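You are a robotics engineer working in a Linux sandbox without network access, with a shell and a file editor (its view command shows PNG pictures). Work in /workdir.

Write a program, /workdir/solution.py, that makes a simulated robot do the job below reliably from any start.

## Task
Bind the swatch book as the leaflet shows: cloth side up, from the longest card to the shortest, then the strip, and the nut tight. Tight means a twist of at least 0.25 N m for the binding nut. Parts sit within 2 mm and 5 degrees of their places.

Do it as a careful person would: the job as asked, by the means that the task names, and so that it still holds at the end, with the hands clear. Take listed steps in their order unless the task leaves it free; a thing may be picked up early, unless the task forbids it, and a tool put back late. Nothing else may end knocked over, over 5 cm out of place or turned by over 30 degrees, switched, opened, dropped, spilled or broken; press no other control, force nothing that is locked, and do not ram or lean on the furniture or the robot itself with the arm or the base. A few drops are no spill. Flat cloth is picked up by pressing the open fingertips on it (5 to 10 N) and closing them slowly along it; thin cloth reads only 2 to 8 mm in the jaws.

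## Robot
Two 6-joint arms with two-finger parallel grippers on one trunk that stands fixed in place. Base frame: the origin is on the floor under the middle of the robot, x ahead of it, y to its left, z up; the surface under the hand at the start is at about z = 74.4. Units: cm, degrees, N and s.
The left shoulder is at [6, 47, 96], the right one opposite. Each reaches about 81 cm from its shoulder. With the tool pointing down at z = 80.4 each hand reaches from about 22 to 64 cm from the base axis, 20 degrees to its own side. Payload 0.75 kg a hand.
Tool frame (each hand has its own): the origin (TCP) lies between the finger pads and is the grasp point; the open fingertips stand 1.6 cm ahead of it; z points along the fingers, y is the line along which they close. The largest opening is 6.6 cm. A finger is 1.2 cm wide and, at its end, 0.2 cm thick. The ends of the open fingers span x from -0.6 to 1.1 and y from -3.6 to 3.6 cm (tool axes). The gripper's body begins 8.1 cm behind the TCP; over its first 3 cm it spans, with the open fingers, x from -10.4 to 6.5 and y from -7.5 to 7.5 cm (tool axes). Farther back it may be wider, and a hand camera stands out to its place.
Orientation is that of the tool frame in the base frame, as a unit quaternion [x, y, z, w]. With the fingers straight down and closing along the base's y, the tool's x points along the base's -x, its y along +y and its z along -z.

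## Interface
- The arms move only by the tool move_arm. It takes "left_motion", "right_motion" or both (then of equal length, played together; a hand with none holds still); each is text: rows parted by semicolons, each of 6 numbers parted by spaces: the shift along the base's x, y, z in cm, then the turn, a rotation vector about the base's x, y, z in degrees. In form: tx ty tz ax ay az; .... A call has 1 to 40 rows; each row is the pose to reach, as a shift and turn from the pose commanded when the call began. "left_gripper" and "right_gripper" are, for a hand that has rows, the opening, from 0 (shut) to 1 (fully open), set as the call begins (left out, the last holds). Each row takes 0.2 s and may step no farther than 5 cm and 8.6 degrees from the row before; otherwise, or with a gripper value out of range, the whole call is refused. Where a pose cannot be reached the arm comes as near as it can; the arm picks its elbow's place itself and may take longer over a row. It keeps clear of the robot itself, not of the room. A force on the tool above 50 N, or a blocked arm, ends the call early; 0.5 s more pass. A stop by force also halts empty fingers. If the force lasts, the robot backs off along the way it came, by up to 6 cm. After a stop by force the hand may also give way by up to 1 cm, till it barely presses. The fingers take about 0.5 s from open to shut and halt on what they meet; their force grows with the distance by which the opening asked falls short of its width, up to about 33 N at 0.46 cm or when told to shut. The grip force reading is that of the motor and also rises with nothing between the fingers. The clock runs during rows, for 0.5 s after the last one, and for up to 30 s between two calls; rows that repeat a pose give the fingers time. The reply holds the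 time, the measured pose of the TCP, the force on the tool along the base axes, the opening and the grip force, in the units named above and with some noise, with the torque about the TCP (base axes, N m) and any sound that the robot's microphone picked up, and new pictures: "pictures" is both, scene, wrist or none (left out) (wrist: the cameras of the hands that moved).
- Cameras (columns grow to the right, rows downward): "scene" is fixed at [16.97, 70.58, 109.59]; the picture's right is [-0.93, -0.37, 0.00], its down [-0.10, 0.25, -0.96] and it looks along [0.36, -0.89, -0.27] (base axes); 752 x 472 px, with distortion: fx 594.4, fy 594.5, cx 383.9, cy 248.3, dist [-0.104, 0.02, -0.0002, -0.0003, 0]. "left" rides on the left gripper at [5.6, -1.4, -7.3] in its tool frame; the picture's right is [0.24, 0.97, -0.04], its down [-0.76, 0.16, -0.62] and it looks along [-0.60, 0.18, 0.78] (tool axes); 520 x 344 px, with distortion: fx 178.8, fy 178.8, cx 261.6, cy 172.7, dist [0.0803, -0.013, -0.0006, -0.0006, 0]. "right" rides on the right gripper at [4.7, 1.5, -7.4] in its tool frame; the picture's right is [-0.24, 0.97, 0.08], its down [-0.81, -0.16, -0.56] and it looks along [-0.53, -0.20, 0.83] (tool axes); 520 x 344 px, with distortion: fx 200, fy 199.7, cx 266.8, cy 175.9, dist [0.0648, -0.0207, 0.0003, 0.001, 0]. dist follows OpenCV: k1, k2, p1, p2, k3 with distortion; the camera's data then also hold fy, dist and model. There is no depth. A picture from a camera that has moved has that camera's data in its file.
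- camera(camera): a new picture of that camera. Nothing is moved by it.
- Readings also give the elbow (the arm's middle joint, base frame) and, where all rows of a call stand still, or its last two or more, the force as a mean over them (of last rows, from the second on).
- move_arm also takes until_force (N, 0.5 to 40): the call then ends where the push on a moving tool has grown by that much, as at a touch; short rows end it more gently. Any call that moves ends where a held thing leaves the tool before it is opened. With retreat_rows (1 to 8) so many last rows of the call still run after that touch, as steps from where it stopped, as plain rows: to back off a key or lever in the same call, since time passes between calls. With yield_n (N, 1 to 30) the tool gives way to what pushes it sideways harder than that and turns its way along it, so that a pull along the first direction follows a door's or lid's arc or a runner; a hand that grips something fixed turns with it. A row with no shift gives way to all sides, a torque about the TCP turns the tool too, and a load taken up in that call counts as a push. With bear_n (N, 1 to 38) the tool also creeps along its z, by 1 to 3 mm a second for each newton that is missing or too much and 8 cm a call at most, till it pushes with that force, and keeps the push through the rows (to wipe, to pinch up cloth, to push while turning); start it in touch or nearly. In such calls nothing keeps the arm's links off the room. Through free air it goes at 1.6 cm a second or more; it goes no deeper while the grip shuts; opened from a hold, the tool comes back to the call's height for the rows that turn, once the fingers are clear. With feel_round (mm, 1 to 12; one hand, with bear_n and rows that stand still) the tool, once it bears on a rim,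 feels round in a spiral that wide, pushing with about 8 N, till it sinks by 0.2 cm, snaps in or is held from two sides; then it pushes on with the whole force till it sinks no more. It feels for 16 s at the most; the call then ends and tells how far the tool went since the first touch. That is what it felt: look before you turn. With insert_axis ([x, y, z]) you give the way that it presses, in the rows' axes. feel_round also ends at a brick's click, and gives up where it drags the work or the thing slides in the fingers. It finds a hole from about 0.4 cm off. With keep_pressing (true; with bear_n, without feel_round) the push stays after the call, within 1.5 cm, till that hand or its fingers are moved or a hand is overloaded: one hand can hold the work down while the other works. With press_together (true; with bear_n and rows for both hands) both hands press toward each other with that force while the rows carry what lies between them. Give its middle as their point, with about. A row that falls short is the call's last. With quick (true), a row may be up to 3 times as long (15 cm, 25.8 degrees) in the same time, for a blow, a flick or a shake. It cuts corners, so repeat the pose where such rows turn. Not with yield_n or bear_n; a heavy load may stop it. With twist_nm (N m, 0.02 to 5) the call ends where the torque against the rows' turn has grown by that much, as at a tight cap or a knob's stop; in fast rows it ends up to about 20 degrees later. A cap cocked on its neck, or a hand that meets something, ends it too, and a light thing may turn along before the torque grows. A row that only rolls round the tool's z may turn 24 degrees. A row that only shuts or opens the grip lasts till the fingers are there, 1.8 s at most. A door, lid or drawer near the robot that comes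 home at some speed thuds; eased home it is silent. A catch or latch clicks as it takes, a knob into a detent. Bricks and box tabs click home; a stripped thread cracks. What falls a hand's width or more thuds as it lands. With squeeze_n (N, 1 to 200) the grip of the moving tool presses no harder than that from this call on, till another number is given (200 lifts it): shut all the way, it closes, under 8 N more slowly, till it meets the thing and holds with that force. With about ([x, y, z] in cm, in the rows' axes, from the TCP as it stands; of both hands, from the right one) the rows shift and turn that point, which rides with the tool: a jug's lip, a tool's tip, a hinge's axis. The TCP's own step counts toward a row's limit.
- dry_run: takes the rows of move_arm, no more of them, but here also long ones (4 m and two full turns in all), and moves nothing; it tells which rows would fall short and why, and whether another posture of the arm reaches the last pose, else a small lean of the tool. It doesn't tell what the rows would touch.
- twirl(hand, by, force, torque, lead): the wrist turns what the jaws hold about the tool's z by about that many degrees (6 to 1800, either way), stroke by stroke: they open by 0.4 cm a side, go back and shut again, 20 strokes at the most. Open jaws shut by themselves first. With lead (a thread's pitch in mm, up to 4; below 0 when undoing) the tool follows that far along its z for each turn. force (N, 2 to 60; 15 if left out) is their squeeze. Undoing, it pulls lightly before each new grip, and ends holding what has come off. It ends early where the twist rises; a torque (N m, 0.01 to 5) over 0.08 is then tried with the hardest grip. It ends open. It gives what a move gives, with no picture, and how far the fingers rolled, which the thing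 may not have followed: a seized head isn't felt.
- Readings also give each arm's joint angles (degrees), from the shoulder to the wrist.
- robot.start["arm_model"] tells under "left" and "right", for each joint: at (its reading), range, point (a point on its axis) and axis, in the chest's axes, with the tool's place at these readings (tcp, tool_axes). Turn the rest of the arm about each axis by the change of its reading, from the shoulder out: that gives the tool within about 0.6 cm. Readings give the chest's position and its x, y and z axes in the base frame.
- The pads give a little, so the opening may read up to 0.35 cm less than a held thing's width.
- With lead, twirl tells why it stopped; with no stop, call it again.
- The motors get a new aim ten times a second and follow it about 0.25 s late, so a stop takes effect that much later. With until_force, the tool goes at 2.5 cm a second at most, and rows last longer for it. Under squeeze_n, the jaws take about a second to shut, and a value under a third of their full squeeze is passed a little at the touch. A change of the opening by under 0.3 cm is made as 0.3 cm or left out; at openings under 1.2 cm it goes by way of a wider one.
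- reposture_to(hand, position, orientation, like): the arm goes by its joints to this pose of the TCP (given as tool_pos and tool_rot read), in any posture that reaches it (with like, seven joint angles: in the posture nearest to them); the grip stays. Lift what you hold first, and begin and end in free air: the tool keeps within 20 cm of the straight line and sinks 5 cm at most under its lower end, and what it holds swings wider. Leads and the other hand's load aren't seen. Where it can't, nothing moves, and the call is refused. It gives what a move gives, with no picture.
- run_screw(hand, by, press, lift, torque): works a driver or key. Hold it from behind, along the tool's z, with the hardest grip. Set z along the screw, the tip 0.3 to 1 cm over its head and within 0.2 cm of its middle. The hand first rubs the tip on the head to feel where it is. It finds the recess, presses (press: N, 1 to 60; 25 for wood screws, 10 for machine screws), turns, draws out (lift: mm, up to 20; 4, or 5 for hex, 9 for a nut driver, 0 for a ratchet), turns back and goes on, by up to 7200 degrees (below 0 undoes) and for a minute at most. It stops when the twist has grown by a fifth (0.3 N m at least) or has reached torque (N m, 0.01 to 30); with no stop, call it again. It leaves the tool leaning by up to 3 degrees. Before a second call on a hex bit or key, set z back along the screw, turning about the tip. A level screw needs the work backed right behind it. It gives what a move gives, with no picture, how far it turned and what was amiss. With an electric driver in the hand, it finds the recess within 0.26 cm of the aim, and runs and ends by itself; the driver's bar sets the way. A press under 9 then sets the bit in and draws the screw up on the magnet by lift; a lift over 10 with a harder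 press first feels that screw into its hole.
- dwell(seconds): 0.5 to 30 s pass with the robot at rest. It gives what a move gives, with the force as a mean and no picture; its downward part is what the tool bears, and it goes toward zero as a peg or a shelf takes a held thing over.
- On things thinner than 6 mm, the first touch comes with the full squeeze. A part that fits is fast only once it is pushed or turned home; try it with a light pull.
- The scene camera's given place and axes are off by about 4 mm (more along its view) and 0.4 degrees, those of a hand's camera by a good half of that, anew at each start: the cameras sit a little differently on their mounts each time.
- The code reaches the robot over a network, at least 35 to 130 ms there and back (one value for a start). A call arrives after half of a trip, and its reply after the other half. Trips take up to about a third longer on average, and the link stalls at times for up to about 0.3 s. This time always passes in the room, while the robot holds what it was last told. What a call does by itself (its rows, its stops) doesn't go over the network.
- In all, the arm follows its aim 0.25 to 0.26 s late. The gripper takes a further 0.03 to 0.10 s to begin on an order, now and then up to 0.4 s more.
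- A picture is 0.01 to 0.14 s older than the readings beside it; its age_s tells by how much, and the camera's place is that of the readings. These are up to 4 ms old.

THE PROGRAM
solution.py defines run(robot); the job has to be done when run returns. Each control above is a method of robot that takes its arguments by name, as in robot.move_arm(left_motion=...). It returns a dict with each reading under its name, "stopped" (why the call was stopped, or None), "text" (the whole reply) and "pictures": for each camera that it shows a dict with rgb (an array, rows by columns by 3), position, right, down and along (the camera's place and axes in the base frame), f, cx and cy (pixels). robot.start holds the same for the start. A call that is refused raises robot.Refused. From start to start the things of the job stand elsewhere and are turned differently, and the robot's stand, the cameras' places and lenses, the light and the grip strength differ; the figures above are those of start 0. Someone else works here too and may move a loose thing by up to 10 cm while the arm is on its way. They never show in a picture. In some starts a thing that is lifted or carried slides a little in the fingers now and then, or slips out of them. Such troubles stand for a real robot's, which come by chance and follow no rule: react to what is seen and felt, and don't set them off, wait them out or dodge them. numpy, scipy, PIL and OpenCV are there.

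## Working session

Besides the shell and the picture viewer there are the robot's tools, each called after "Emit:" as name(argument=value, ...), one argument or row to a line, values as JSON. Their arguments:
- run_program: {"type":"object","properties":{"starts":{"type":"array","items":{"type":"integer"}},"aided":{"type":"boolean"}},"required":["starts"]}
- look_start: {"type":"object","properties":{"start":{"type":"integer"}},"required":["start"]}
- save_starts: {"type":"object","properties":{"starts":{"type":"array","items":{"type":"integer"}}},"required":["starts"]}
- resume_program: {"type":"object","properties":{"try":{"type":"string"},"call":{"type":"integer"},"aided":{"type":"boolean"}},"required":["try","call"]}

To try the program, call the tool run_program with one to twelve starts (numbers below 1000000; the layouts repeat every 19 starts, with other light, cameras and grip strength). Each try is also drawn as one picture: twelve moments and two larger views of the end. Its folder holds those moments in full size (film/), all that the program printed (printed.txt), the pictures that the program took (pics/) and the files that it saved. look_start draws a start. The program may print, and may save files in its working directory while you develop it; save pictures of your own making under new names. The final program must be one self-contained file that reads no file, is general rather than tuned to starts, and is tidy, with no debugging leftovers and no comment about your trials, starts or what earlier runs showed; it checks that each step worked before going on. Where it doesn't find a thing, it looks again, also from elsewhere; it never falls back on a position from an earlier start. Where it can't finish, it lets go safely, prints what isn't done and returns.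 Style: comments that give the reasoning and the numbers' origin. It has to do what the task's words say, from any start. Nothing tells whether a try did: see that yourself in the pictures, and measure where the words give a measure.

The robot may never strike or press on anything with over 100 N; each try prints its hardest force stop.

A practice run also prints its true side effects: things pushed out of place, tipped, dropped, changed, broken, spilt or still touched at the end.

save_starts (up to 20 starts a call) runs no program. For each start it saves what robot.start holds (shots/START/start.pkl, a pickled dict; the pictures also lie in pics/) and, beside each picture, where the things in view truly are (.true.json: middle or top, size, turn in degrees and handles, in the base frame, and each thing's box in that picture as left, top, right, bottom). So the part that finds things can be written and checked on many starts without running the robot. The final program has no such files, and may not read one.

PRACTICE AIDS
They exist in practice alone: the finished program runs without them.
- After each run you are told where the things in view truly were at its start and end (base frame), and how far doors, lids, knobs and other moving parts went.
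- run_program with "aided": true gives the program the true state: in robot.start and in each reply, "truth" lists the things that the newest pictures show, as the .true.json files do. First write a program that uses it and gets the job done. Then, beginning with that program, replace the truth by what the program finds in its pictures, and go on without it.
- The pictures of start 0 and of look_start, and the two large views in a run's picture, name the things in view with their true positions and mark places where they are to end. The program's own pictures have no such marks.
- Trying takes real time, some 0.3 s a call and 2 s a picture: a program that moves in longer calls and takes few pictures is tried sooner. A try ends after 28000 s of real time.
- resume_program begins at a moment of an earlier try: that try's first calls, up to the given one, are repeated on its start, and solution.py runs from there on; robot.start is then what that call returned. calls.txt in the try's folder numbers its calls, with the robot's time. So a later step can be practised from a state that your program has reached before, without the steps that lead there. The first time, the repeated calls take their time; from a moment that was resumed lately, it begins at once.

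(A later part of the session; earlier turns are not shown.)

```bash
cd /workdir && cat src/p4.py src/p5.py
```

```text
# An edge point is a row: place (3), direction (3), outward normal (3) and the mix of colour
# channels that gets brighter along the normal (3); all zero stands for any change of colour.
WHITER, BRIGHTER, ANY = np.array([0, .5, .5]), np.ones(3) / 3, np.zeros(3)


def line(a, b, normal, mix, step=.25):
    a, b = np.array(a, float), np.array(b, float)
    count = max(3, int(norm(b - a) / step))
    return np.c_[np.linspace(a, b, count + 2)[1:-1], np.tile(np.r_[unit(b - a), normal, mix], (count, 1))]


def circle(centre, radius, mix, count=12):
    angles = np.arange(count) * 2 * np.pi / count
    out = np.c_[np.cos(angles), np.sin(angles), 0 * angles]
    return np.c_[centre + radius * out, np.cross([0, 0, 1], out), out, np.tile(mix, (count, 1))]


def rectangle(back, front, half, mix):
    return np.r_[line([front, -half, 0], [front, half, 0], [1, 0, 0], mix),
                 line([back, -half, 0], [back, half, 0], [-1, 0, 0], mix),
                 line([back, half, 0], [front, half, 0], [0, 1, 0], mix),
                 line([back, -half, 0], [front, -half, 0], [0, -1, 0], mix)]


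def facing(edges, eye):
    return ((eye - edges[:, :3]) * edges[:, 6:9]).sum(1) > 0


def silhouette(edges, eye, depth):
    """Where a side face is in view, the outline runs along its lower edge."""
    edges[facing(edges, eye), 2] -= depth
    return edges


def find_edges(view, T, edges, radius):
    """Search across each edge. Gives places, pixels per cm of their shift, misses in pixels and weights."""
    places = apply(T, edges[:, :3])
    if not len(edges):
        return places, places, places[:, 0], places[:, 0]
    pixels = view.project(places)
    slope = np.stack([(view.project(places + .01 * e) - pixels) / .01 for e in np.eye(3)], 1)
    along = unit(np.einsum('ni,nij->nj', edges[:, 3:6] @ T[:3, :3].T, slope))
    across = along[:, ::-1] * [1, -1]
    across *= np.sign(np.einsum('ni,nij,nj->n', edges[:, 6:9] @ T[:3, :3].T, slope, across))[:, None]
    steps = np.arange(-radius - 1, radius + 1.01, .5)
    probes = pixels[:, None] + steps[:, None] * across[:, None]
    profile = sum(cv2.remap(view.smooth, (probes + s * along[:, None]).astype(np.float32), None, cv2.INTER_CUBIC,
                            borderMode=cv2.BORDER_REPLICATE) for s in (-.7, .7)) / 2
    change, mix = profile[:, 2:] - profile[:, :-2], edges[:, None, 9:]
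    rise = np.where(mix.any(2), (change * mix).sum(2), norm(change) / np.sqrt(3))
    peak = (rise[:, 1:-1] >= rise[:, 2:]) & (rise[:, 1:-1] > rise[:, :-2])
    merit = np.sqrt(np.maximum(peak * rise[:, 1:-1], 0)) * np.exp(-.5 * (steps[2:-2] / radius) ** 2)
    k, n = merit.argmax(1), np.arange(len(places))
    before, top, after = rise[n, k], rise[n, k + 1], rise[n, k + 2]
    miss = steps[k + 2] + np.clip(.25 * (before - after) / np.minimum(before - 2 * top + after, -1e-6), -.5, .5)
    weight = np.clip((top * peak[n, k] - 1.5) / 6, 0, 1)
    return places, np.einsum('nij,nj->ni', slope, across), miss, weight


def fit(T, model, views, spread, radii=(6, 4, 3, 2, 2), anchor=None):
    """Move a body's pose till its edges lie on the pictures' edges.

    `spread` tells how far it may plausibly shift (3), turn (3) and grow (1), in the axes of `anchor`.
    Returns the pose, the growth, and the share of the visible edge points that were found.
    """
    anchor = level(T) if anchor is None else anchor
    start, x, prior = inv(anchor) @ T, np.zeros(7), 1 / np.square(spread)
    for radius in radii:
        rows, misses, weights, crosswise = [], [], [], []
        for view in views:
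            edges = model(apply(inv(T), view.eye))
            edges[:, :3] *= 1 + x[6]
            edges = edges[view.sees(apply(T, edges[:, :3]))]
            places, slope, miss, weight = find_edges(view, T, edges, radius)
            local = slope @ anchor[:3, :3]
            rows.append(np.c_[local, np.cross(apply(inv(anchor), places) - x[:3], local),
                              ((places - T[:3, 3]) * slope).sum(1)])
            misses.append(miss)
            weights.append(weight)
            crosswise.append(np.abs(edges[:, 6]) > .7)
        A, miss, weight, cross = map(np.concatenate, (rows, misses, weights, crosswise))
        step = np.zeros(7)
        for soft in (radius, radius / 2, radius / 4):
            w = weight / (1 + ((miss - A @ step) / soft) ** 2) / radius
            step = np.linalg.solve(A.T @ (A * w[:, None]) + np.diag(prior), A.T @ (miss * w) - prior * x)
        x += step
        T = anchor @ pose(x[:3], x[3:6]) @ start
    # A long part that has slid along itself still shows its sides, so its few cross edges count as much as they do.
    found = weight * (np.abs(miss - A @ step) < 1.)
    return T, x[6], np.sqrt(np.prod([(found[group].sum() + 1) / (group.sum() + 2) for group in (cross, ~cross)]))


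def refit(part, T, views, spread, anchor=None):
    """Fit a part near a pose, and from 2 and 4 spreads off unless nearly all its edges are found at once.

    Returns the best pose and its share of edges. The nearest fit is given up only for a clearly better one.
    """
    anchor, fits = level(T) if anchor is None else anchor, []
    for off in [np.zeros(6)] + [k * step for k in (2, -2, 4, -4) for step in np.diag(spread) if step.sum() > .045]:
        start = anchor @ pose(off[:3], off[3:])
        radii = (8, 5, 3, 2, 2) if fits else (5, 3, 2, 2)
        fits.append(fit(start @ inv(anchor) @ T, part.edges, views, spread + [1e-5], radii, start)[::2])
        if fits[-1][1] > .8:
            break
    return max(fits, key=lambda f: f[1] + .06 * (f is fits[0]))


class Part:
    """A part of the book. Its frame lies on its top face at the middle hole, with x toward the head."""

    def __init__(self, kind, scale, T, length=None):
        self.kind, self.scale, self.T = kind, scale, T
        self.held, self.snags, self.layers, self.height, self.colour = None, [], [], 0., None
        self.length = length or {'back': BACK_LENGTH, 'strip': 2 * HEAD, 'nut': 2 * NUT_RADIUS}[kind]
        self.name = 'card %d' % (CARD_LENGTHS.index(length) + 1) if kind == 'card' else kind

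    def outline(self, eye):
        """The edges, but for the holes, as seen from a point of the part's frame."""
        eye = eye / self.scale
        if self.kind == 'back':
            edges = silhouette(rectangle(BACK_HEAD - BACK_LENGTH, BACK_HEAD, BACK_HALF, BRIGHTER), eye, THICK['back'])
        elif self.kind == 'nut':
            edges = silhouette(circle([0, 0, -.1], NUT_RADIUS - GLARE, ANY, 36), eye, .88)
        elif self.kind == 'strip':
            edges = silhouette(rectangle(GLARE - HEAD, HEAD - GLARE, HALF - GLARE, ANY), eye, THICK['strip'])
        else:
            tail, half = HEAD - self.length, HALF - RIM
            edges = silhouette(rectangle(tail - GLARE, HEAD + GLARE, HALF + GLARE, -WHITER), eye, THICK['card'] / 2)
            # In the hand's shadow the white head may be darker than what lies behind it.
            edges[edges[:, 0] > CLOTH, 9:] = ANY
            edges = np.r_[edges, line([CLOTH, -half, 0], [CLOTH, half, 0], [1, 0, 0], WHITER),
                          line([tail + .5, half, 0], [CLOTH, half, 0], [0, 1, 0], WHITER),
                          line([tail + .5, -half, 0], [CLOTH, -half, 0], [0, -1, 0], WHITER)]
        edges[:, :3] *= self.scale
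        return edges

    def edges(self, eye):
        """All edges in view. The back's include those of the layers on it, which hide one another."""
        edges = self.outline(eye)
        for layer in self.layers:
            rays = (eye - edges[:, :3]) / (eye[2] - edges[:, 2:3])
            crossings = [edges[:, :3] + share * (layer.height - edges[:, 2:3]) * rays for share in (0, .5, 1)]
            own = layer.outline(eye - [0, 0, layer.height])
            own[:, 2] += layer.height
            edges = np.r_[edges[layer.gap(crossings, np.eye(4)).min(0) > .1], own]
        for y, radius in {'back': [], 'nut': HOLES[:1]}.get(self.kind, HOLES):
            edges = np.r_[edges, circle([0, y * self.scale, -.1 * (self.kind == 'nut')], radius * self.scale, BRIGHTER)]
        return edges

    @property
    def stack(self):
        return sum(layer.thick for layer in self.layers)

    @property
    def thick(self):
        return THICK[self.kind] * self.scale

    @property
    def half(self):
        return {'back': BACK_HALF, 'nut': NUT_RADIUS}.get(self.kind, HALF) * self.scale

    @property
    def head(self):
        return {'back': BACK_HEAD, 'nut': NUT_RADIUS}.get(self.kind, HEAD) * self.scale

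    @property
    def tail(self):
        return self.head - self.length * self.scale

    def gap(self, points, T=None):
        """How far points lie outside the outline, seen from above."""
        local = apply(inv(level(self.T if T is None else T)), points)
        return np.max([local[..., 0] - self.head, self.tail - local[..., 0], np.abs(local[..., 1]) - self.half], 0)

    def corners(self, T=None):
        box = [[x, y, z] for x in (self.head, self.tail) for y in (self.half, -self.half) for z in (0, -self.thick)]
        return apply(self.T if T is None else T, box)


HEAD, HALF, RIM, CLOTH = 1.3, 2.8, .15, -1.35
HOLES = ((0, .33), (1.9, .23), (-1.9, .23))
BACK_HEAD, BACK_LENGTH, BACK_HALF = 1.9, 18.4, 3.4
NUT_RADIUS = 1.22
GLARE = .02
POST_HEIGHT, PIN_HEIGHT = 3.8, 2.6
THICK = {'back': .4, 'card': .3, 'strip': .8, 'nut': 1.4}
CARD_LENGTHS = (16.5, 14.5, 12.5, 10.5, 8.5, 6.5)


def find_fingers(arm, views):
    """Find how the camera truly sits in the hand: in the mean of many pictures only the open fingers stay sharp."""
    outline = (([.79, 3.31, 1.58], [-.2, 3.32, 1.58], [0, -1, 0]), ([-.2, 3.32, 1.58], [-.47, 3.32, 0], [0, -1, 0]),
               ([.79, 3.31, 1.58], [1, 3.9, .6], [1, 0, 1]))
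    edges = np.concatenate([line(a * m, b * m, n * m, BRIGHTER, .15)
                            for m in np.array([[1, 1, 1], [1, -1, 1]]) for a, b, n in outline])
    mean = copy.copy(views[0])
    mean.smooth, mean.free = np.mean([v.smooth for v in views], 0), np.ones_like(mean.free)
    T, _, share = fit(mean.tool, lambda eye: edges.copy(), [mean], [1, 1, 1] + [1e-5] * 4,
                         (14, 10, 6, 4, 2, 2), mean.tool)
    arm.errors[6:9] -= apply(inv(mean.tool), T[:3, 3])
    return share


TABLE_GREY = 170


def unevenness(colours):
    return cv2.morphologyEx(np.log(colours + 15), cv2.MORPH_GRADIENT, np.ones((3, 3))).max(-1)


def balance_colours(arm, views, z):
    """Scale a camera's channels so that the table, most of what is plain in its view, is a standard grey."""
    points = grid((36, -50), (62, 50), z, 1)
    samples = [v.colours(points)[v.sees(points) & (unevenness(v.colours(points)) < .06)] for v in views]
    arm.balance = TABLE_GREY / np.median(np.concatenate(samples), 0)
    for view in views:
        view.smooth *= arm.balance


def consensus(views, points, measure=View.colours, best=5):
    """The median of a measure over those views that see each point best; zero where none sees it."""
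    values = np.array([measure(v, points) for v in views])
    detail = np.array([v.sees(points) * (v.eye[2] - points[..., 2]) / norm(v.eye - points) ** 2 for v in views])
    used = (detail > 0) & (detail >= np.sort(detail, 0)[-best:][0])
    ranked = np.sort(np.where(used[..., None], values, np.inf), 0)
    middle = np.take_along_axis(ranked, used.sum(0)[None, ..., None] // 2, 0)[0]
    return np.where(np.isfinite(middle), middle, 0)


def brassiness(colours):
    """Near 0.5 for brass, 0 for what is grey, and low for what is red or dark."""
    red, green, blue = np.moveaxis(colours, -1, 0)
    return (np.minimum(red, green) - blue) / (red + 25)


def blur(image, sigma):
    return cv2.GaussianBlur(image.astype(np.float32), (0, 0), sigma)


def shifted(image, offset):
    return np.roll(image, -np.round(offset).astype(int), (0, 1))


def peaks(score, radius, least):
    top = (score >= cv2.dilate(score, np.ones((2 * radius + 1,) * 2))) & (score > least)
    return sorted(zip(*np.nonzero(top)), key=lambda cell: -score[cell])


def nearest_views(views, point, count=6):
    return sorted((v for v in views if v.sees(point)), key=lambda v: norm(v.eye - point))[:count]


def find_back(views, z):
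    """The back is a dark rectangle with a brighter table on all four sides and brass posts at one end."""
    points = grid(MAP_LOW, MAP_HIGH, z, 2)
    light = blur(np.log(consensus(views, points).max(-1) + 20), 1)
    rim = rectangle(-BACK_LENGTH / 2, BACK_LENGTH / 2, BACK_HALF, ANY)[::5]
    yaws, scores = np.arange(0, 180, 6) * DEG, []
    for yaw in yaws:
        inner, outer = (np.array([shifted(light, 2 * p[:2]) for p in apply(at(yaw=yaw), rim[:, :3] + d * rim[:, 6:9])])
                        for d in (-1.2, 1.2))
        scores.append(np.percentile(outer, 20, 0) - np.percentile(inner, 90, 0))
    found = []
    for cell in peaks(np.max(scores, 0), 8, .15)[:4]:
        ends = [at(*points[cell], yaws[np.argmax(scores, 0)[cell]] + turn) @ at(BACK_LENGTH / 2 - BACK_HEAD)
                for turn in (0, np.pi)]
        for T in ends:
            back = Part('back', 1., T)
            for radii in ((14, 10, 6, 4), (3, 2, 2)):
                back.T, growth, share = fit(back.T, back.edges, views, [1, 1, 1, 1e-4, 1e-4, .1, .05], radii)
                back.scale *= 1 + growth
            posts = apply(back.T, [[0, y * back.scale, h] for y, _ in HOLES for h in (.5, 1, 1.5, 2)])
            brass = np.mean([brassiness(v.colours(posts)).mean() for v in nearest_views(views, posts[0])] or [0])
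            if share > .6 and brass > .07 and abs(back.scale - 1) < .2:
                found.append((brass, back))
    print('back', [(round(float(b), 2), round(p.scale, 3)) for b, p in found])  #DBG
    return max(found, key=lambda f: f[0])[1] if found else None


def whiteness(colours):
    return np.log(colours[..., 1:].mean(-1) + 15)


def sightings(view, z, scale):
    """Likely parts in one picture, as (score, kind, pose on the level z).

    A hole is darker than the whole of a ring round it. Cards and strip show three in a row, the nut one in brass.
    """
    image, valid, points = view.from_above(z, 1.9)
    grey = blur(whiteness(image), .1 * MAP_RES)
    ring = circle([0, 0, 0], .62 * MAP_RES, ANY, 16)[:, :2]
    spots = (np.min([shifted(grey, p) for p in ring], 0) - grey) * valid
    wide, yaws, rows = cv2.dilate(spots, np.ones((3, 3))), np.arange(0, 180, 4) * DEG, []
    for yaw in yaws:
        step = at(yaw=yaw)[:2, 1] * HOLES[1][0] * scale * MAP_RES
        rows.append(np.min([spots, shifted(wide, step), shifted(wide, -step)], 0)
                    + .03 * (spots + shifted(spots, step) + shifted(spots, -step)))
    row, turn = np.max(rows, 0), yaws[np.argmax(rows, 0)]
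    brass = brassiness(image)
    nut = 2 * spots * np.clip(np.sort([shifted(brass, 1.2 * p) for p in ring], 0)[4], 0, .4)
    return ([(row[c], 'plate', at(*points[c], turn[c])) for c in peaks(row, MAP_RES, .06)]
            + [(nut[c], 'nut', at(*points[c])) for c in peaks(nut, MAP_RES, .2)])


def all_sightings(views, z, scale):
    """The sightings of all views, best first, as (kind, pose, eye)."""
    found = [(*sighting, view.eye) for view in views for sighting in sightings(view, z, scale)]
    return [sighting[1:] for sighting in sorted(found, key=lambda s: -s[0])]


def on_ray(P, T, eye):
    return norm(np.cross(P[:3, 3] - eye, unit(T[:3, 3] - eye))) < .6


def along_ray(part, T, eye, views):
    """Slide a sighting along its ray to where the other views see its holes too."""
    holes = [0] if part.kind == 'nut' else [y * part.scale for y, _ in HOLES]
    ray = (eye - T[:3, 3]) / (eye[2] - T[2, 3])
    poses = [at(*ray * dz) @ T for dz in np.arange(-2.2, 3.5, .15)]
    probes = np.array([[[x, y + v, 0] for x, v in ((0, 0), (.6, 0), (-.6, 0), (0, .6), (0, -.6))] for y in holes])
    points = np.array([apply(P, probes) for P in poses])
    score = 0
    for view in views:
        grey = whiteness(view.colours(points))
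        score = score + (np.clip(grey[..., 1:].min(2) - grey[..., 0], 0, 1) * view.sees(points[..., 0, :])).sum(1)
    return poses[np.argmax(score)]


def contrast(views, points, step):
    """How much the colour differs between the two sides of each point."""
    def measure(view, points):
        return norm(np.log((15 + view.colours(points + step)) / (15 + view.colours(points - step))))[..., None]
    return consensus(views, points, measure, 3)[..., 0]


def length_scores(T, scale, views):
    """For each card length: the contrast at its tail and along its sides, against that within its cloth."""
    x = np.arange(CLOTH - .7, HEAD - max(CARD_LENGTHS) - .5, -.1)
    points = apply(T, scale * np.array([[[u, y, 0] for y in np.linspace(-HALF, HALF, 9)] for u in x]))
    across = np.median(contrast(views, points[:, 1:-1], .2 * T[:3, 0]), 1) + .04
    sides = contrast(views, points[:, [0, -1]], .3 * T[:3, 1]) + .04
    return np.array([np.log(across[np.abs(x - tail - RIM) < .45].max() / across[x > tail + 1].max())
                     + np.log(np.percentile(sides[x > tail], 30, 0)).mean() for tail in HEAD - np.array(CARD_LENGTHS)])


def identify(kind, T, eye, scale, views):
    """What a sighting may be, as a list of (merit, part). A card may point either way from its holes."""
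    part, near = Part('nut' if kind == 'nut' else 'strip', scale, T), nearest_views(views, T[:3, 3])
    part.T = along_ray(part, T, eye, near)
    spread = [.3, .3, .3, .03, .03, .1, 1e-5]
    red, _, blue = np.median(consensus(near, apply(part.T, [[x, y, 0] for x in (-.7, .7) for y in (-1, 1)])), 0)
    options = [(0, part)]
    # A card's head is white, the strip is brown.
    if kind == 'plate' and blue > .86 * red and blue > .5 * TABLE_GREY:
        options = []
        for turn in (0, np.pi):
            card = Part('card', scale, part.T @ at(yaw=turn), min(CARD_LENGTHS))
            T = level(fit(card.T, card.edges, near, spread, (4, 3, 2))[0])
            scores = length_scores(T, scale, views)
            options.append((scores.max() / 10, Part('card', scale, T, CARD_LENGTHS[scores.argmax()])))
    found = []
    for score, part in options:
        T, _, share = fit(part.T, part.edges, near, spread, (4, 3, 2, 2))
        part.T = squared(T)
        part.share = share  #DBG
        if share + score > .5:
            found.append((share + score, part))
    return found


def find_parts(views, z, scale):
    """The loose parts in these views, by name. Each name and each place goes to its best claimant."""
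    found, parts = [], {}
    for kind, T, eye in all_sightings(views, z, scale):
        if not any(on_ray(part.T, T, eye) and merit > .7 for merit, part in found):
            found += identify(kind, T, eye, scale, views)
    for merit, part in sorted(found, key=lambda f: -f[0]):
        if part.name not in parts and all(norm(part.T[:3, 3] - p.T[:3, 3]) > 2.2 * scale for p in parts.values()):
            parts[part.name] = part
            part.merit = merit  #DBG
    return parts


def find_again(part, views, z, guesses, others):
    """The pose of a part that was dropped or moved, or None. It may lie askew on something."""
    sighted = []
    for kind, T, eye in all_sightings(views, z, part.scale):
        if (kind == 'nut') == (part.kind == 'nut') and not any(on_ray(P, T, eye) for P in sighted + others):
            sighted.append(along_ray(part, T, eye, nearest_views(views, T[:3, 3])))
    turns = (0, np.pi) if part.kind == 'card' else (0,)
    tilts = [(0, 0), (0, .15), (0, -.15), (0, .3), (0, -.3), (.25, 0), (-.25, 0)]
    fits = []
    for T in guesses + [T @ at(yaw=turn) @ pose(turn=(*tilt, 0)) for T in sighted[:8] for turn in turns for tilt in tilts]:
        near = nearest_views(views, T[:3, 3], 4)
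        if len(near) > 1:
            fits.append(fit(T, part.edges, near, [.3, .3, .3, .1, .1, .1, 1e-5], (8, 5, 3, 2, 2))[::2])
    for T, share in sorted(fits, key=lambda f: -f[1]):
        part.share = share  #DBG
        if share > .5 and all(norm((T - P)[:3, 3]) > 1 for P in others):
            if part.kind != 'card' or CARD_LENGTHS[length_scores(T, part.scale, views).argmax()] == part.length:
                return squared(T)
    return None


def find_book(book, views):
    """The pose of the back with layers on it, or None. It is known by the row of their colours."""
    points, parts = grid(MAP_LOW, MAP_HIGH, book.T[2, 3], 2), [book] + book.layers
    unlike = []
    for part in parts:
        ratio = np.log((consensus(views, points + [0, 0, part.height]) + 20) / (part.colour + 20))
        # Shadows change the brightness more than the hue.
        unlike.append(np.minimum(2 * norm(ratio - .7 * ratio.mean(-1, keepdims=True)), 1))
    marks = np.array([[x, y, 0] for x in np.arange(book.tail + .6, book.head) for y in (-2, 0, 2)])
    tops = np.max([i * (part.gap(marks, np.eye(4)) < 0) for i, part in enumerate(parts)], 0)
    yaws = np.arange(0, 360, 5) * DEG
    scores = np.array([1 - np.mean([shifted(unlike[top], 2 * p[:2]) for top, p in zip(tops, apply(at(yaw=yaw), marks))], 0)
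                       for yaw in yaws])
    fits = [(None, FOUND)]
    for cell in peaks(scores.max(0) * (norm(points - book.T[:3, 3]) < 20), 3, .2)[:5]:
        near = nearest_views(views, points[cell], 4)
        if near:
            fits.append(refit(book, at(*points[cell], yaws[scores.argmax(0)[cell]]), near, LYING))
            print('  book %.2f %.2f' % (scores.max(0)[cell], fits[-1][1]), six(fits[-1][0]))  #DBG
    return max(fits, key=lambda f: f[1])[0]


FOUND = .36
LYING = [.5, .5, .03, .004, .004, .05]
```

```bash
cd /workdir && cat src/p6.py dev/dbg.py dev/rec.py
```

```text
def distances(mask):
    return cv2.distanceTransform(mask.astype(np.uint8), cv2.DIST_L2, 5) / 2


class Table:
    """Maps, 2 cells per cm, of the room on the table and of how high things may stand."""

    def __init__(self, views, back, loose):
        def measure(view, points):
            colours = view.colours(points)
            return np.dstack([unevenness(colours), np.ptp(np.log(colours + 15), axis=-1), colours.mean(-1) / TABLE_GREY])

        self.z = back.T[2, 3] - back.thick
        self.points = grid(MAP_LOW, MAP_HIGH, self.z, 2)
        x = self.points[:, 0, 0]
        gaps = np.min([part.gap(self.points) for part in loose], 0)
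        edge, tint, light = np.moveaxis(consensus(views, self.points, measure), -1, 0)
        bare = (edge < .14) & (tint < .18) & (np.abs(light - 1) < .5) & (gaps > 0) | (back.gap(self.points) < 1.2)
        # Blank paper looks like table. The leaflets stand beyond the parts, behind their own lower edge.
        far = x > x[(gaps < 3).any(1)].max()
        bare[far] = np.minimum.accumulate(bare[far])
        count, patch = cv2.connectedComponents(bare.astype(np.uint8), connectivity=4)
        bare &= (np.bincount(patch[gaps < 9], minlength=count) > 200)[patch]
        self.room = distances(bare) - distances(~bare)
        # Unknown things may rise as steeply as a leaflet. The rests are low, and before the table is nothing.
        self.heights = np.where(gaps < 4, 2., np.minimum(3 - 2 * self.room, gaps - 2))
        self.heights[bare | ~np.maximum.accumulate(bare)] = 0

    @staticmethod
    def read(values, points):
        cell = np.clip((2 * (points[..., :2] - MAP_LOW)).round().astype(int), 0, np.subtract(values.shape, 1))
        return values[cell[..., 0], cell[..., 1]]

    def clearance(self, part, places, others):
        room = np.min([self.room] + [other.gap(self.points) - 1 for other in others], 0)
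        marks = [[x, y, 0] for x in np.linspace(part.tail, part.head, 2 + int(part.length / 2.5))
                 for y in (-part.half, 0, part.half)]
        return self.read(room, apply(places, marks)).min(-1)

    def places(self, part, others):
        """Poses in which the part can lie on the table: the roomiest of each block of 3 cm, 3 cm and 3 turns."""
        step = 6 if part.kind in ('card', 'back') else 10
        shifts = grid((20, -54), (65, 54), self.z + part.thick, 1).reshape(15, 3, 36, 3, 3).swapaxes(1, 2)
        found = []
        for yaws in np.arange(0, 360, step).reshape(-1, 3):
            T = np.tile([at(yaw=yaw * DEG) for yaw in yaws], (15 * 36, 9, 1, 1, 1))
            T[..., :3, 3] = shifts.reshape(-1, 9, 1, 3)
            T = T.reshape(-1, 27, 4, 4)
            room = self.clearance(part, T, others)
            found.append(T[np.arange(len(T)), room.argmax(1)][room.max(1) > -.6])
        return np.concatenate(found)

    def crowding(self, tools, others):
        """A cost of tool poses for how deep the hand's body would dip into what stands about."""
        heights = self.heights.copy()
        for back in (part for part in others if part.kind == 'back'):
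            heights[back.gap(self.points) < .5] = 2
            heights[norm(self.points - back.T[:3, 3]) < 3] = back.thick + POST_HEIGHT * back.scale
        body = apply(tools, HAND)
        dip = np.maximum(self.z + self.read(heights, body) + .5 - body[..., 2], 0).max(-1)
        return 3 * dip + 30 * np.maximum((PLATFORM - body[..., ::2]).min(-1), 0).max(-1)


# Outermost points of the hand (tool axes): knuckles, rail, motor block, camera and wrist.
HAND = np.array([[x, side * y, z] for side in (1, -1) for x, y, z in (
    (0, 5.5, -2.2), (0, 7.5, -4.3), (-2.5, 7.5, -7), (2.5, 7.5, -7), (-10.4, 2, -8.5), (-7, 2, -8.5),
    (-10.4, 2, -13.5), (6.5, 2, -6.5), (5, 2.5, -14), (0, 5.5, -14))])
RAIL = 7.9  # the radius that the rail sweeps when the hand rolls
# The front and top (x, z) of the robot's own platform, and the 1 cm at which the arm halts before it.
PLATFORM = np.array([19, 84.5])
FLIP = pose(turn=(np.pi, 0, 0))
TIP, PAD = 1.6, .3
REGRASP, HOPELESS = 4, 60


def grasp(part, back=0., lean=0., turn=0.):
    """The tool's pose in the part's frame."""
    if part.kind == 'back':
        height, bite = (POST_HEIGHT - .9) * part.scale, .8
    elif part.kind == 'card':
        height, bite = -part.thick / 2, .55
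    elif part.kind == 'nut':
        height, bite = -.55 * part.scale, .55 - .5 * abs(np.sin(lean))
    else:
        height, bite = -part.thick / 2, part.thick / 2 - .1 - .5 * abs(np.sin(lean))
    return at(-back, 0, height, turn) @ pitch(lean) @ FLIP @ at(-PAD / 2 if part.kind == 'nut' else -PAD, 0, bite - TIP)


def span(part, G):
    """The part's width between the fingers, and the opening to come down with."""
    if part.kind == 'back':
        return .55 * part.scale, 1.9
    width = 2 * (part.half if abs(G[1, 1]) > .7 else part.head)
    return width, min(width + 1.3, OPENING)


def fingertips(tool, opening):
    return apply(tool, [[x, side * (opening / 2 + .3), TIP] for x in (-.25, .8) for side in (1, -1)])


def tightness(room):
    return np.where(room > -.6, np.maximum(2 - room, 0) ** 2, np.inf)


class Routes:
    """All ways to bring a part somewhere, directly or by laying it on the table and taking it anew.

    Costs are arrays by (place, arm, grasp).
    """

    def __init__(self, part, others, arms, table):
        self.part, self.arms, self.table = part, arms, table
        backs = np.linspace(.3, -part.tail - 1, int(part.length / 2.4) + 1) if part.kind == 'card' else [0]
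        turns = {'card': (0, 180), 'strip': (0, 90, 180, 270), 'nut': range(0, 360, 30),
                 'back': (0, 60, 90, 120, 180, 240, 270, 300)}[part.kind]
        leans = {'back': np.arange(-42, 43, 7), 'nut': np.arange(-30, 31, 10)}.get(part.kind, np.arange(-36, 37, 6))
        back, lean, turn = np.reshape(np.meshgrid(backs, leans, turns), (3, -1))
        self.grasps = np.array([grasp(part, *g) for g in zip(back, lean * DEG, turn * DEG)])
        own = (lean / 20) ** 2
        # On the bare table a leaning finger gets only a corner on a card's edge.
        flat = (lean / 5) ** 2 * (part.kind == 'card')
        # A card is threaded held at its holes, with the camera ahead of it. The nut is put on upright.
        barred = {'card': (back > 1) | (turn > 0), 'nut': lean}.get(part.kind, 0)
        # From a leaning hand the book is seen at a glancing angle, or not at all.
        self.final = np.where(barred, np.inf, (lean / 12) ** 2 * (part.kind != 'back'))
        self.first = self.effort(part.T[None], others)[0] + own + self.jostle(others)
        if part.T[2, 3] < table.z + 1.2:
            self.first += flat
        self.places = table.places(part, [other for other in others if other.kind != 'back'])
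        self.laying = self.effort(self.places, others)
        detour = norm(self.places[:, :3, 3] - part.T[:3, 3]) / 30
        self.taking = self.laying + own + flat + REGRASP + detour[:, None, None]

    def effort(self, places, others):
        tools = places[:, None] @ self.grasps
        return np.stack([arm.strain(tools) for arm in self.arms], 1) + self.table.crowding(tools, others)[:, None]

    def jostle(self, others):
        """A cost of grasps whose fingers come down close to other parts, or where they were stopped before."""
        tips = np.array([fingertips(self.part.T @ G, span(self.part, G)[1]) for G in self.grasps])
        gaps = [other.gap(tips) for other in others] + [norm(tips - point) - .6 for point in self.part.snags]
        return 3 * np.clip(.6 - np.array(gaps), 0, 1.5).max(-1).sum(0)

    def best(self, ending, others):
        """The cheapest route, given the costs of ending by (goal, arm, grasp).

        Returns its cost and its first leg: the arm, the grasp, and the place on the table or else the goal's number.
        """
        room = tightness(self.table.clearance(self.part, self.places, others))
        ahead = direct = ending.min(0) + self.final
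        for _ in range(2):
            via = self.laying + (room + (self.taking + ahead).min((1, 2)))[:, None, None]
            ahead = np.minimum(direct, via.min(0))
        a, g = np.unravel_index((self.first + ahead).argmin(), ahead.shape)
        place = self.places[via[:, a, g].argmin()] if ahead[a, g] < direct[a, g] else None
        return (self.first + ahead)[a, g], self.arms[a], self.grasps[g], place, ending[:, a, g].argmin()


def seats(part, back):
    """The part's poses at the tip of the post, in the back's frame."""
    count = {'card': 1, 'strip': 2, 'nut': 12}[part.kind]
    return np.array([at(0, 0, POST_HEIGHT * back.scale + part.thick, 2 * np.pi * i / count) for i in range(count)])


def holds(back, places, helper, turner, table):
    """Poses of the shut fingertips on the tail of the longest card, and their costs by (place, pose)."""
    options = np.array([at(-14.5 * back.scale, -1.8 * np.sin(yaw), THICK['card'], yaw) @ pitch(-lean * DEG)
                        @ at(yaw=turn) @ FLIP @ at(-PAD, 0, -TIP)
                        for yaw in np.arange(-105, 106, 15) * DEG for lean in (15, 25, 33) for turn in (0, np.pi)])
    tools = places[:, None] @ options
    # Seen from above, the two forearms stay 20 cm apart where they can; 15 is what wrists and hands need.
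    shares = np.array([[.7], [.85], [1]])
    mine = helper.shoulder + shares * helper.wrist(tools)[:, :, None]
    other = turner.shoulder + shares * (places[:, None, None, :3, 3] - turner.shoulder)
    apart = norm((mine[:, :, None] - other[:, :, :, None])[..., :2]).min((2, 3))
    sweep = norm(apply(options, HAND)[..., :2]).min(1) - RAIL
    room = np.minimum(apart / 2 - 8, sweep - 1.3)
    return options, helper.strain(tools) + table.crowding(tools, []) + tightness(room) + .2 * np.maximum(5 - room, 0)


def upright_strain(arm, places):
    return arm.strain(places[:, None] @ np.array([at(z=3, yaw=yaw) @ FLIP for yaw in (0, np.pi)])).min(1)


def screwing_cost(back, places, turner, helper, table):
    cramp = 3 * np.maximum(PLATFORM[0] + RAIL - places[:, 0, 3], 0)
    return upright_strain(turner, places) + cramp + holds(back, places, helper, turner, table)[1].min(1)


def ending_costs(routes, back):
    """Costs of bringing a part onto the post, by (seat, arm, grasp)."""
    return routes.effort(back.T @ at(z=back.stack - POST_HEIGHT * back.scale) @ seats(routes.part, back), [])


def work_place(back, loose, arms, table):
    """Where the back should lie so that the whole job costs least."""
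    own = Routes(back, loose, arms, table)
    routes = [Routes(part, [other for other in loose if other is not part], arms, table) for part in loose]
    places = np.r_[back.T[None], own.places]
    either = np.max([upright_strain(arm, places) for arm in arms], 0)
    fixed = (np.minimum(screwing_cost(back, places, *arms, table), screwing_cost(back, places, *arms[::-1], table))
             + np.r_[0, tightness(table.clearance(back, own.places, loose))])
    totals = {}
    for k in {0, *np.argsort(fixed + np.minimum(either, 4))[:30]}:
        moved = Part('back', back.scale, places[k])
        costs = [r.best(ending_costs(r, moved), [moved] + loose[i + 1:])[0] for i, r in enumerate(routes)]
        totals[k] = sum(costs) + fixed[k] + (k and own.best(own.effort(places[k][None], []), loose)[0] + REGRASP)
    return places[min(totals, key=totals.get)]
np.set_printoptions(precision=2, suppress=True, linewidth=200)
_N=[0]
def snap(tag,view,parts=(),S=2):
    im=cv2.resize(view.rgb,None,fx=S,fy=S,interpolation=cv2.INTER_CUBIC)
    for p in parts:
        X=apply(p.T,p.edges(apply(inv(p.T),view.eye))[:,:3]); uv=view.project(X)
        for u,ok in zip(((uv+.5)*S).astype(int),view.sees(X)):
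            if 0<=u[0]<im.shape[1] and 0<=u[1]<im.shape[0]: im[u[1],u[0]]=(0,255,0) if ok else (255,0,255)
    _N[0]+=1; cv2.putText(im,'%d %s'%(_N[0],tag),(5,im.shape[0]-10),0,.9,(255,255,0),2); cv2.imwrite('d%03d.jpg'%_N[0],im[...,::-1],[1,93])
def six(T): return np.r_[T[:3,3],rotvec(T)/DEG]
def truth_parts(T):
    out={}; LEN=dict(green=16.5,cream=14.5,red=12.5,grey=10.5,purple=8.5,black=6.5)
    s=[t['size'][1]/18.4 for t in T if t['name']=='swatch book back'][0]
    for t in T:
        k=t['name'].split()[0]; c=t['centre']; M=at(*c,(t['yaw']+90)*DEG)
        if t['name']=='swatch book back': out['back']=Part('back',s,M@at(s*7.3,0,-1.7*s),18.4)
        elif k in LEN and 'swatch' in t['name']: out[k]=Part('card',s,M@at(s*(LEN[k]/2-1.3),0,.15),LEN[k])
        elif t['name']=='binding strip': out['strip']=Part('strip',s,M@at(0,0,.4*s),2.6)
        elif t['name']=='binding nut': out['nut']=Part('nut',s,M@at(0,0,.7*s),2.5)
    return out
def tell(robot,*names):
    for n,kw,r in robot.log[::-1]:
        if r.get('truth'):
            print('   truth',[(t['name'][:11],t['centre'],t['yaw'],t['tilt']) for t in r['truth'] if any(k in t['name'] for k in names)]); return

import builtins as _b, re as _re
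_LOG=[]
def print(*a):
    t=_re.sub(' +',' ',' '.join(str(x) for x in a)); _LOG.append(t)
    if 'REC' in globals(): open('log.txt','a').write(t+'\n')
    else: _b.print(*a)
    if t.startswith('call') and sum(l.startswith('Trying') for l in _LOG)>=globals().get('ABORT',6): raise RuntimeError('dev abort')
def nut_angle(robot):
    for n,kw,r in robot.log[::-1]:
        T={t['name']:t for t in r.get('truth',[])} if r['pictures'] else {}
        if 'binding nut' in T and 'swatch book back' in T: return 'angle before %d'%((T['swatch book back']['yaw']-T['binding nut']['yaw'])%360)
def verdict(rec):
    T={}
    for n,kw,r in rec.log:
        for t in r.get('truth',[]): T[t['name']]=t
    o=''
    if T:
        P=truth_parts(list(T.values())); b=P.pop('back'); h=0
        for k in ('green','cream','red','grey','purple','black','strip','nut'):
            h+=P[k].thick; d=(inv(b.T)@P[k].T)[:3,3]-[0,0,h]
            if norm(d)>.25: o+=' %s OFF %s'%(k,d.round(1) if norm(d)<3 else '')
    _b.print('VERDICT',o or 'ok',[l[14:60] for l in _LOG if l.startswith('Trying')][:5],[l[:110] for l in _LOG if l.startswith(('Stopped','The swatch'))])

def compare(job,part):
    T={t['name']:t for n,kw,r in job.robot.log for t in r.get('truth',[])}
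    if not T: return
    P={p.name:p for p in truth_parts(list(T.values())).values()}
    print('   true',(inv(P['back'].T)@P[part.name].T)[:3,3],'seen',(inv(job.back.T)@part.T)[:3,3],'book',(job.back.T-P['back'].T)[:3,3])
# ---- dev recorder (not part of the final program)
import pickle as _pk
class Rec:
    def __init__(s, robot):
        s._r = robot; s.log = [('start', {}, robot.start)]; s.start = robot.start; s.Refused = robot.Refused
    def __getattr__(s, name):
        f = getattr(s._r, name)
        def g(**kw):
            r = f(**kw)
            s.log.append((name, kw, r))
            return r
        return g
    def save(s):
        with open('log.pkl', 'wb') as fh: _pk.dump(s.log, fh)
_run0 = run
def run(robot):
    rec = Rec(robot)
    globals()['REC'] = rec
    try:
        _run0(rec)
    except Exception:
        import traceback; _b.print(traceback.format_exc()[-600:])
    finally:
        verdict(rec)
        if any(l.startswith(('Trying', 'Stopped')) for l in _LOG): rec.save()
```

```bash
cd /workdir && awk '/^hold/{f=1} f' runs/030_start3/log.txt | cut -c1-130 | head -130
```

```text
hold 0.1 [-16.02 -1.46 1.48 8.64 -32.23 29.16]
 track back [-0.16 -0.11 0.04 0.04] 0.86
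 press -0.4 [ 0.37 -0.12 0.63] [-13.2, 6.9, 8.1]
 rolls [-165. -165.] [7. 7. 7. 8. 7. 6. 6. 6. 6. 7. 7. 5. 5. 4. 5. 7. 7. 6. 6. 6. 6. 7. 7.] 0.04
 track back [ 0.1 0.19 0.01 -0.78] 0.58
 off [ 0.19 -0.19 -2.43] [ 36.2 -0.58 -148.15]
 settled [-0.08 -0.04 0.05]
 true [-0.03 0. 4.79] seen [ 0. -0. 4.93] book [0.02 0.04 0.04]
 spin [0.] 0.13 2.43
 track back [0.17 0.27 0.01 0.17] 0.64
 off [ 0.17 -0.35 -0.06] [ 36.19 -0.9 -147.98]
 spin [0.] 0.14 2.43
 track back [ 0.12 -0.37 0. -0.63] 0.52
 off [ 0.39 0.03 -0.1 ] [ 35.9 -0.65 -148.61]
 spin [0.04] 0.14 2.43
 track back [-0.12 -0.06 0.01 -0.27] 0.54
 off [ 0.2 0.18 -0.06] [ 35.98 -0.54 -148.88]
 spin [-0.03] 0.14 2.43
 track back [-0.06 0.22 -0.02 0.84] 0.62
 off [ 0.09 -0.08 -0.08] [ 36.15 -0.69 -148.04]
 spin [-0.01] 0.13 2.43
 track back [ 0.13 0.08 0.01 -0.3 ] 0.56
 off [ 0.33 -0.08 -0.13] [ 36.08 -0.83 -148.34]
 spin [0.] 0.14 2.43
 track back [ 0.01 -0.13 -0.01 -0.56] 0.67
 off [ 0.34 0.06 -0.27] [ 36. -0.72 -148.9 ]
 settled [-0.12 0.03 0.12]
 true [ 0. -0. 4.59] seen [0. 0. 4.73] book [0.09 0.08 0.02]
 spin [0.02] 0.14 2.43
 track back [ 0.17 0.35 -0. 1.1 ] 0.62
 off [ 0.12 -0.26 0.15] [ 36.03 -1.11 -147.8 ]
 spin [-0.02] 0.14 2.43
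 track back [ 0.06 -0.19 0. -0.61] 0.64
 off [ 0.17 -0.07 0.01] [ 35.88 -0.98 -148.41]
 spin [0.01] 0.14 2.43
 track back [-0.08 -0.05 -0.02 -0.4 ] 0.67
 off [ 0.3 -0.01 -0.22] [ 35.93 -0.9 -148.8 ]
 spin [0.] 0.14 2.43
 track back [-0.06 -0.17 -0.01 -0.62] 0.66
 off [ 0.17 0.13 -0.19] [ 35.89 -0.73 -149.42]
 spin [0.03] 0.14 2.43
 track back [-0. 0.14 -0.02 0.45] 0.58
 off [ 0.21 -0.01 -0.24] [ 35.96 -0.85 -148.98]
 spin [0.03] 0.14 2.43
 track back [-0.03 -0. -0.01 0.21] 0.63
 off [ 0.15 -0.04 -0.19] [ 35.99 -0.83 -148.76]
 spin [-0. 0.04 -0.03 0.01] 0.14 2.43
 track back [ 0.02 0.15 -0.02 0.74] 0.64
 off [ 0.05 -0.15 -0.17] [ 36.05 -0.97 -148.02]
 spin [-0.01 -0.03 0.03 0.03] 0.14 2.43
 track back [ 0.19 -0.03 0. -0.67] 0.62
 off [ 0.29 -0.11 -0.31] [ 35.87 -1.04 -148.69]
 settled [-0.12 -0.03 0.04]
 true [ 0.05 -0.05 4.39] seen [ 0. -0. 4.46] book [-0. 0.17 0.03]
 spin [ 0.03 0.02 -0.02 0.02] 0.15 2.43
 track back [ 0.34 0.43 -0. 0.95] 0.53
 off [ 0.29 -0.33 -0.05] [ 35.81 -1.58 -147.75]
 spin [ 0.02 -0.05 -0.02 0. ] 0.15 2.43
 track back [-0.03 -0.51 0.01 -1.36] 0.58
 off [ 0.18 0.13 -0.13] [ 35.56 -1.13 -149.1 ]
 spin [ 0.01 0. 0.02 -0. ] 0.15 2.43
 track back [-0. 0.15 -0.02 0.51] 0.65
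 off [ 0.39 -0.04 -0.26] [ 35.64 -1.26 -148.6 ]
 settled [-0.04 -0.04 0.06]
 true [ 0. -0. 4.29] seen [-0. 0. 4.36] book [0.13 0.05 0.01]
 spin [ 0.02 -0. 0.04 0.28] 0.15 2.43
 track back [ 0.1 0.05 -0.01 -2.09] 0.65
 off [ 0.15 -0.31 0.01] [ 35.58 -1.35 -150.68]
 settled [ 0.07 0.07 -0.03]
 true [-0.06 -0.05 4.19] seen [0. 0. 4.34] book [0.21 0.13 0.02]
 twists [0.39 0.28 0.3 0.23 0.17 0.08] 2.46 angle before 85
 track back [ 0.24 -0.26 -0.01 -5.29] 0.69
 off [ 0.36 0.06 -0.25] [ 35.24 -1.24 -155.97]
 settled [-0. -0.04 0.02]
 true [ 0.08 -0.02 4.19] seen [0. 0. 4.34] book [0.07 0.05 0.03]
 twists [ 0.07 0.21 0.01 -0.07 -0.05 0.01] 2.43 angle before 91
 track back [ -0.05 -0. 0. -19.72] 0.61
 off [-0.11 -0.29 0.04] [ 35.28 -1.21 -175.7 ]
 twists [-0.02 -0.06 -0.09 0.04 0.04 0.02] 2.43 angle before 91
 track back [ 0.11 0.09 -0. 2. ] 0.15
Trying again: the back is not where it was
 truth [('swatch book', [42.0, -4.7, 75.2], 64.0, 0), ('green satin', [41.7, -4.6, 73.7], 64.0, 0), ('cream cotto', [40.8, -4.1, 7
call 626
 book 0.66 0.84 [ 35.3 -1.27 73.51 -0.3 0.04 153.7 ]
 book 0.41 0.04 [ 27.38 8.5 73.47 0. 0. -164.71]
 book 0.40 0.05 [ 27.72 10.53 73.47 0. 0. -173.03]
 book 0.40 0.03 [ 27.24 6.44 73.47 0.01 0.01 -162.01]
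 book 0.39 0.05 [ 28.4 2.46 73.47 -0.01 0.01 -165.93]
search back None [ 35.3 -1.27 73.51 -0.3 0.04 153.7 ]
hold 0.1 [-16.02 1.46 1.48 -8.64 -32.23 -29.16]
 track back [0.01 0.04 0.04 0.4 ] 0.81
 press -0.4 [0.2 0.25 0.72] [-12.6, -7.2, 8.4]
 rolls [ 15. 135.] [8. 6. 6. 6. 6. 6. 7. 6. 4. 4. 4. 5. 7. 6. 6. 6. 6. 6. 7. 7. 7. 7. 7.] 0.07
 track back [ 0.01 -0.17 0.03 0.21] 0.82
 off [ 0.13 0.01 -2.09] [ 35.33 -1.15 154.3 ]
 settled [ 0.12 -0.08 0.08]
 true [-0.06 -0.03 4.19] seen [ 0. -0. 4.34] book [0.09 0.15 0.06]
 spin [-0. 0.04 0.28 0.27] 0.15 2.43
 track back [-0.07 -0.45 0.03 -2.05] 0.61
 off [0.28 0.31 0.03] [ 35.58 -0.78 152.25]
 settled [ 0.02 -0.04 0.01]
 true [-0.02 -0.08 4.19] seen [0. 0. 4.34] book [0.04 0.18 0.06]
 twists [0.32 0.3 0.32 0.3 0.13 0.1 ] 2.49 angle before 118
 track back [-0.16 -0.32 0.02 -1.52] 0.65
 off [-0.16 0.08 0.1 ] [ 35.88 -0.57 150.74]
 settled [-0.14 0.01 0.1 ]
 true [-0.01 -0.04 4.19] seen [ 0. -0. 4.34] book [0. 0.16 0.05]
 twists [0.02 0.02 0.34 0.39 0.38] 2.43 angle before 132
 track back [-0.29 -0.04 0.02 -0.32] 0.62
 off [-0.34 -0.26 0.13] [ 36.14 -0.67 150.41]
 settled [ 0.11 0.12 -0.09]
 true [0.08 0.01 4.19] seen [0. 0. 4.34] book [-0.03 0.15 0.06]
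 twists [0.19 0.07 0.02 0.25 0.29 0.26] 2.46 angle before 138
 track back [ 0.1 0.01 -0. -1.4 ] 0.34
Trying again: the back is not where it was
 truth [('swatch book', [42.8, -4.2, 75.2], 59.0, 0), ('green satin', [42.6, -4.0, 73.7], 59.0, 0), ('cream cotto', [41.6, -3.4, 7
call 708
 book 0.66 0.84 [ 36.43 -0.13 73.52 -0.28 0.15 148.39]
 book 0.57 0.24 [ 35.53 -2.68 73.48 -0.32 -0.09 162.26]
 book 0.40 0.06 [ 31.51 -1.08 73.46 -0.01 0.01 -109.84]
 book 0.40 0.09 [ 25.11 -6.76 73.47 -0.04 0.01 -176.83]
 book 0.39 0.05 [ 27.47 1.54 73.47 0.01 -0. -156.64]
search back None [ 36.43 -0.13 73.52 -0.28 0.15 148.39]
hold 0.2 [-15.84 2.07 1.48 -12.95 -31.27 -43.72]
 track back [0. 0.04 0.05 0.65] 0.82
 press -0.4 [0.3 0.22 0.72] [-8.9, -5.8, 8.2]
 rolls [ 15. 135.] [7. 7. 6. 6. 6. 5. 6. 7. 5. 4. 4. 4. 6. 6. 6. 6. 6. 5. 6. 7. 7. 6. 7.] 0.05
 track back [ 0.01 -0.13 0.03 -0.33] 0.69
 off [ 0.14 0.17 -2.03] [ 36.46 -0.05 148.72]
 settled [-0.1 -0.12 0.08]
```

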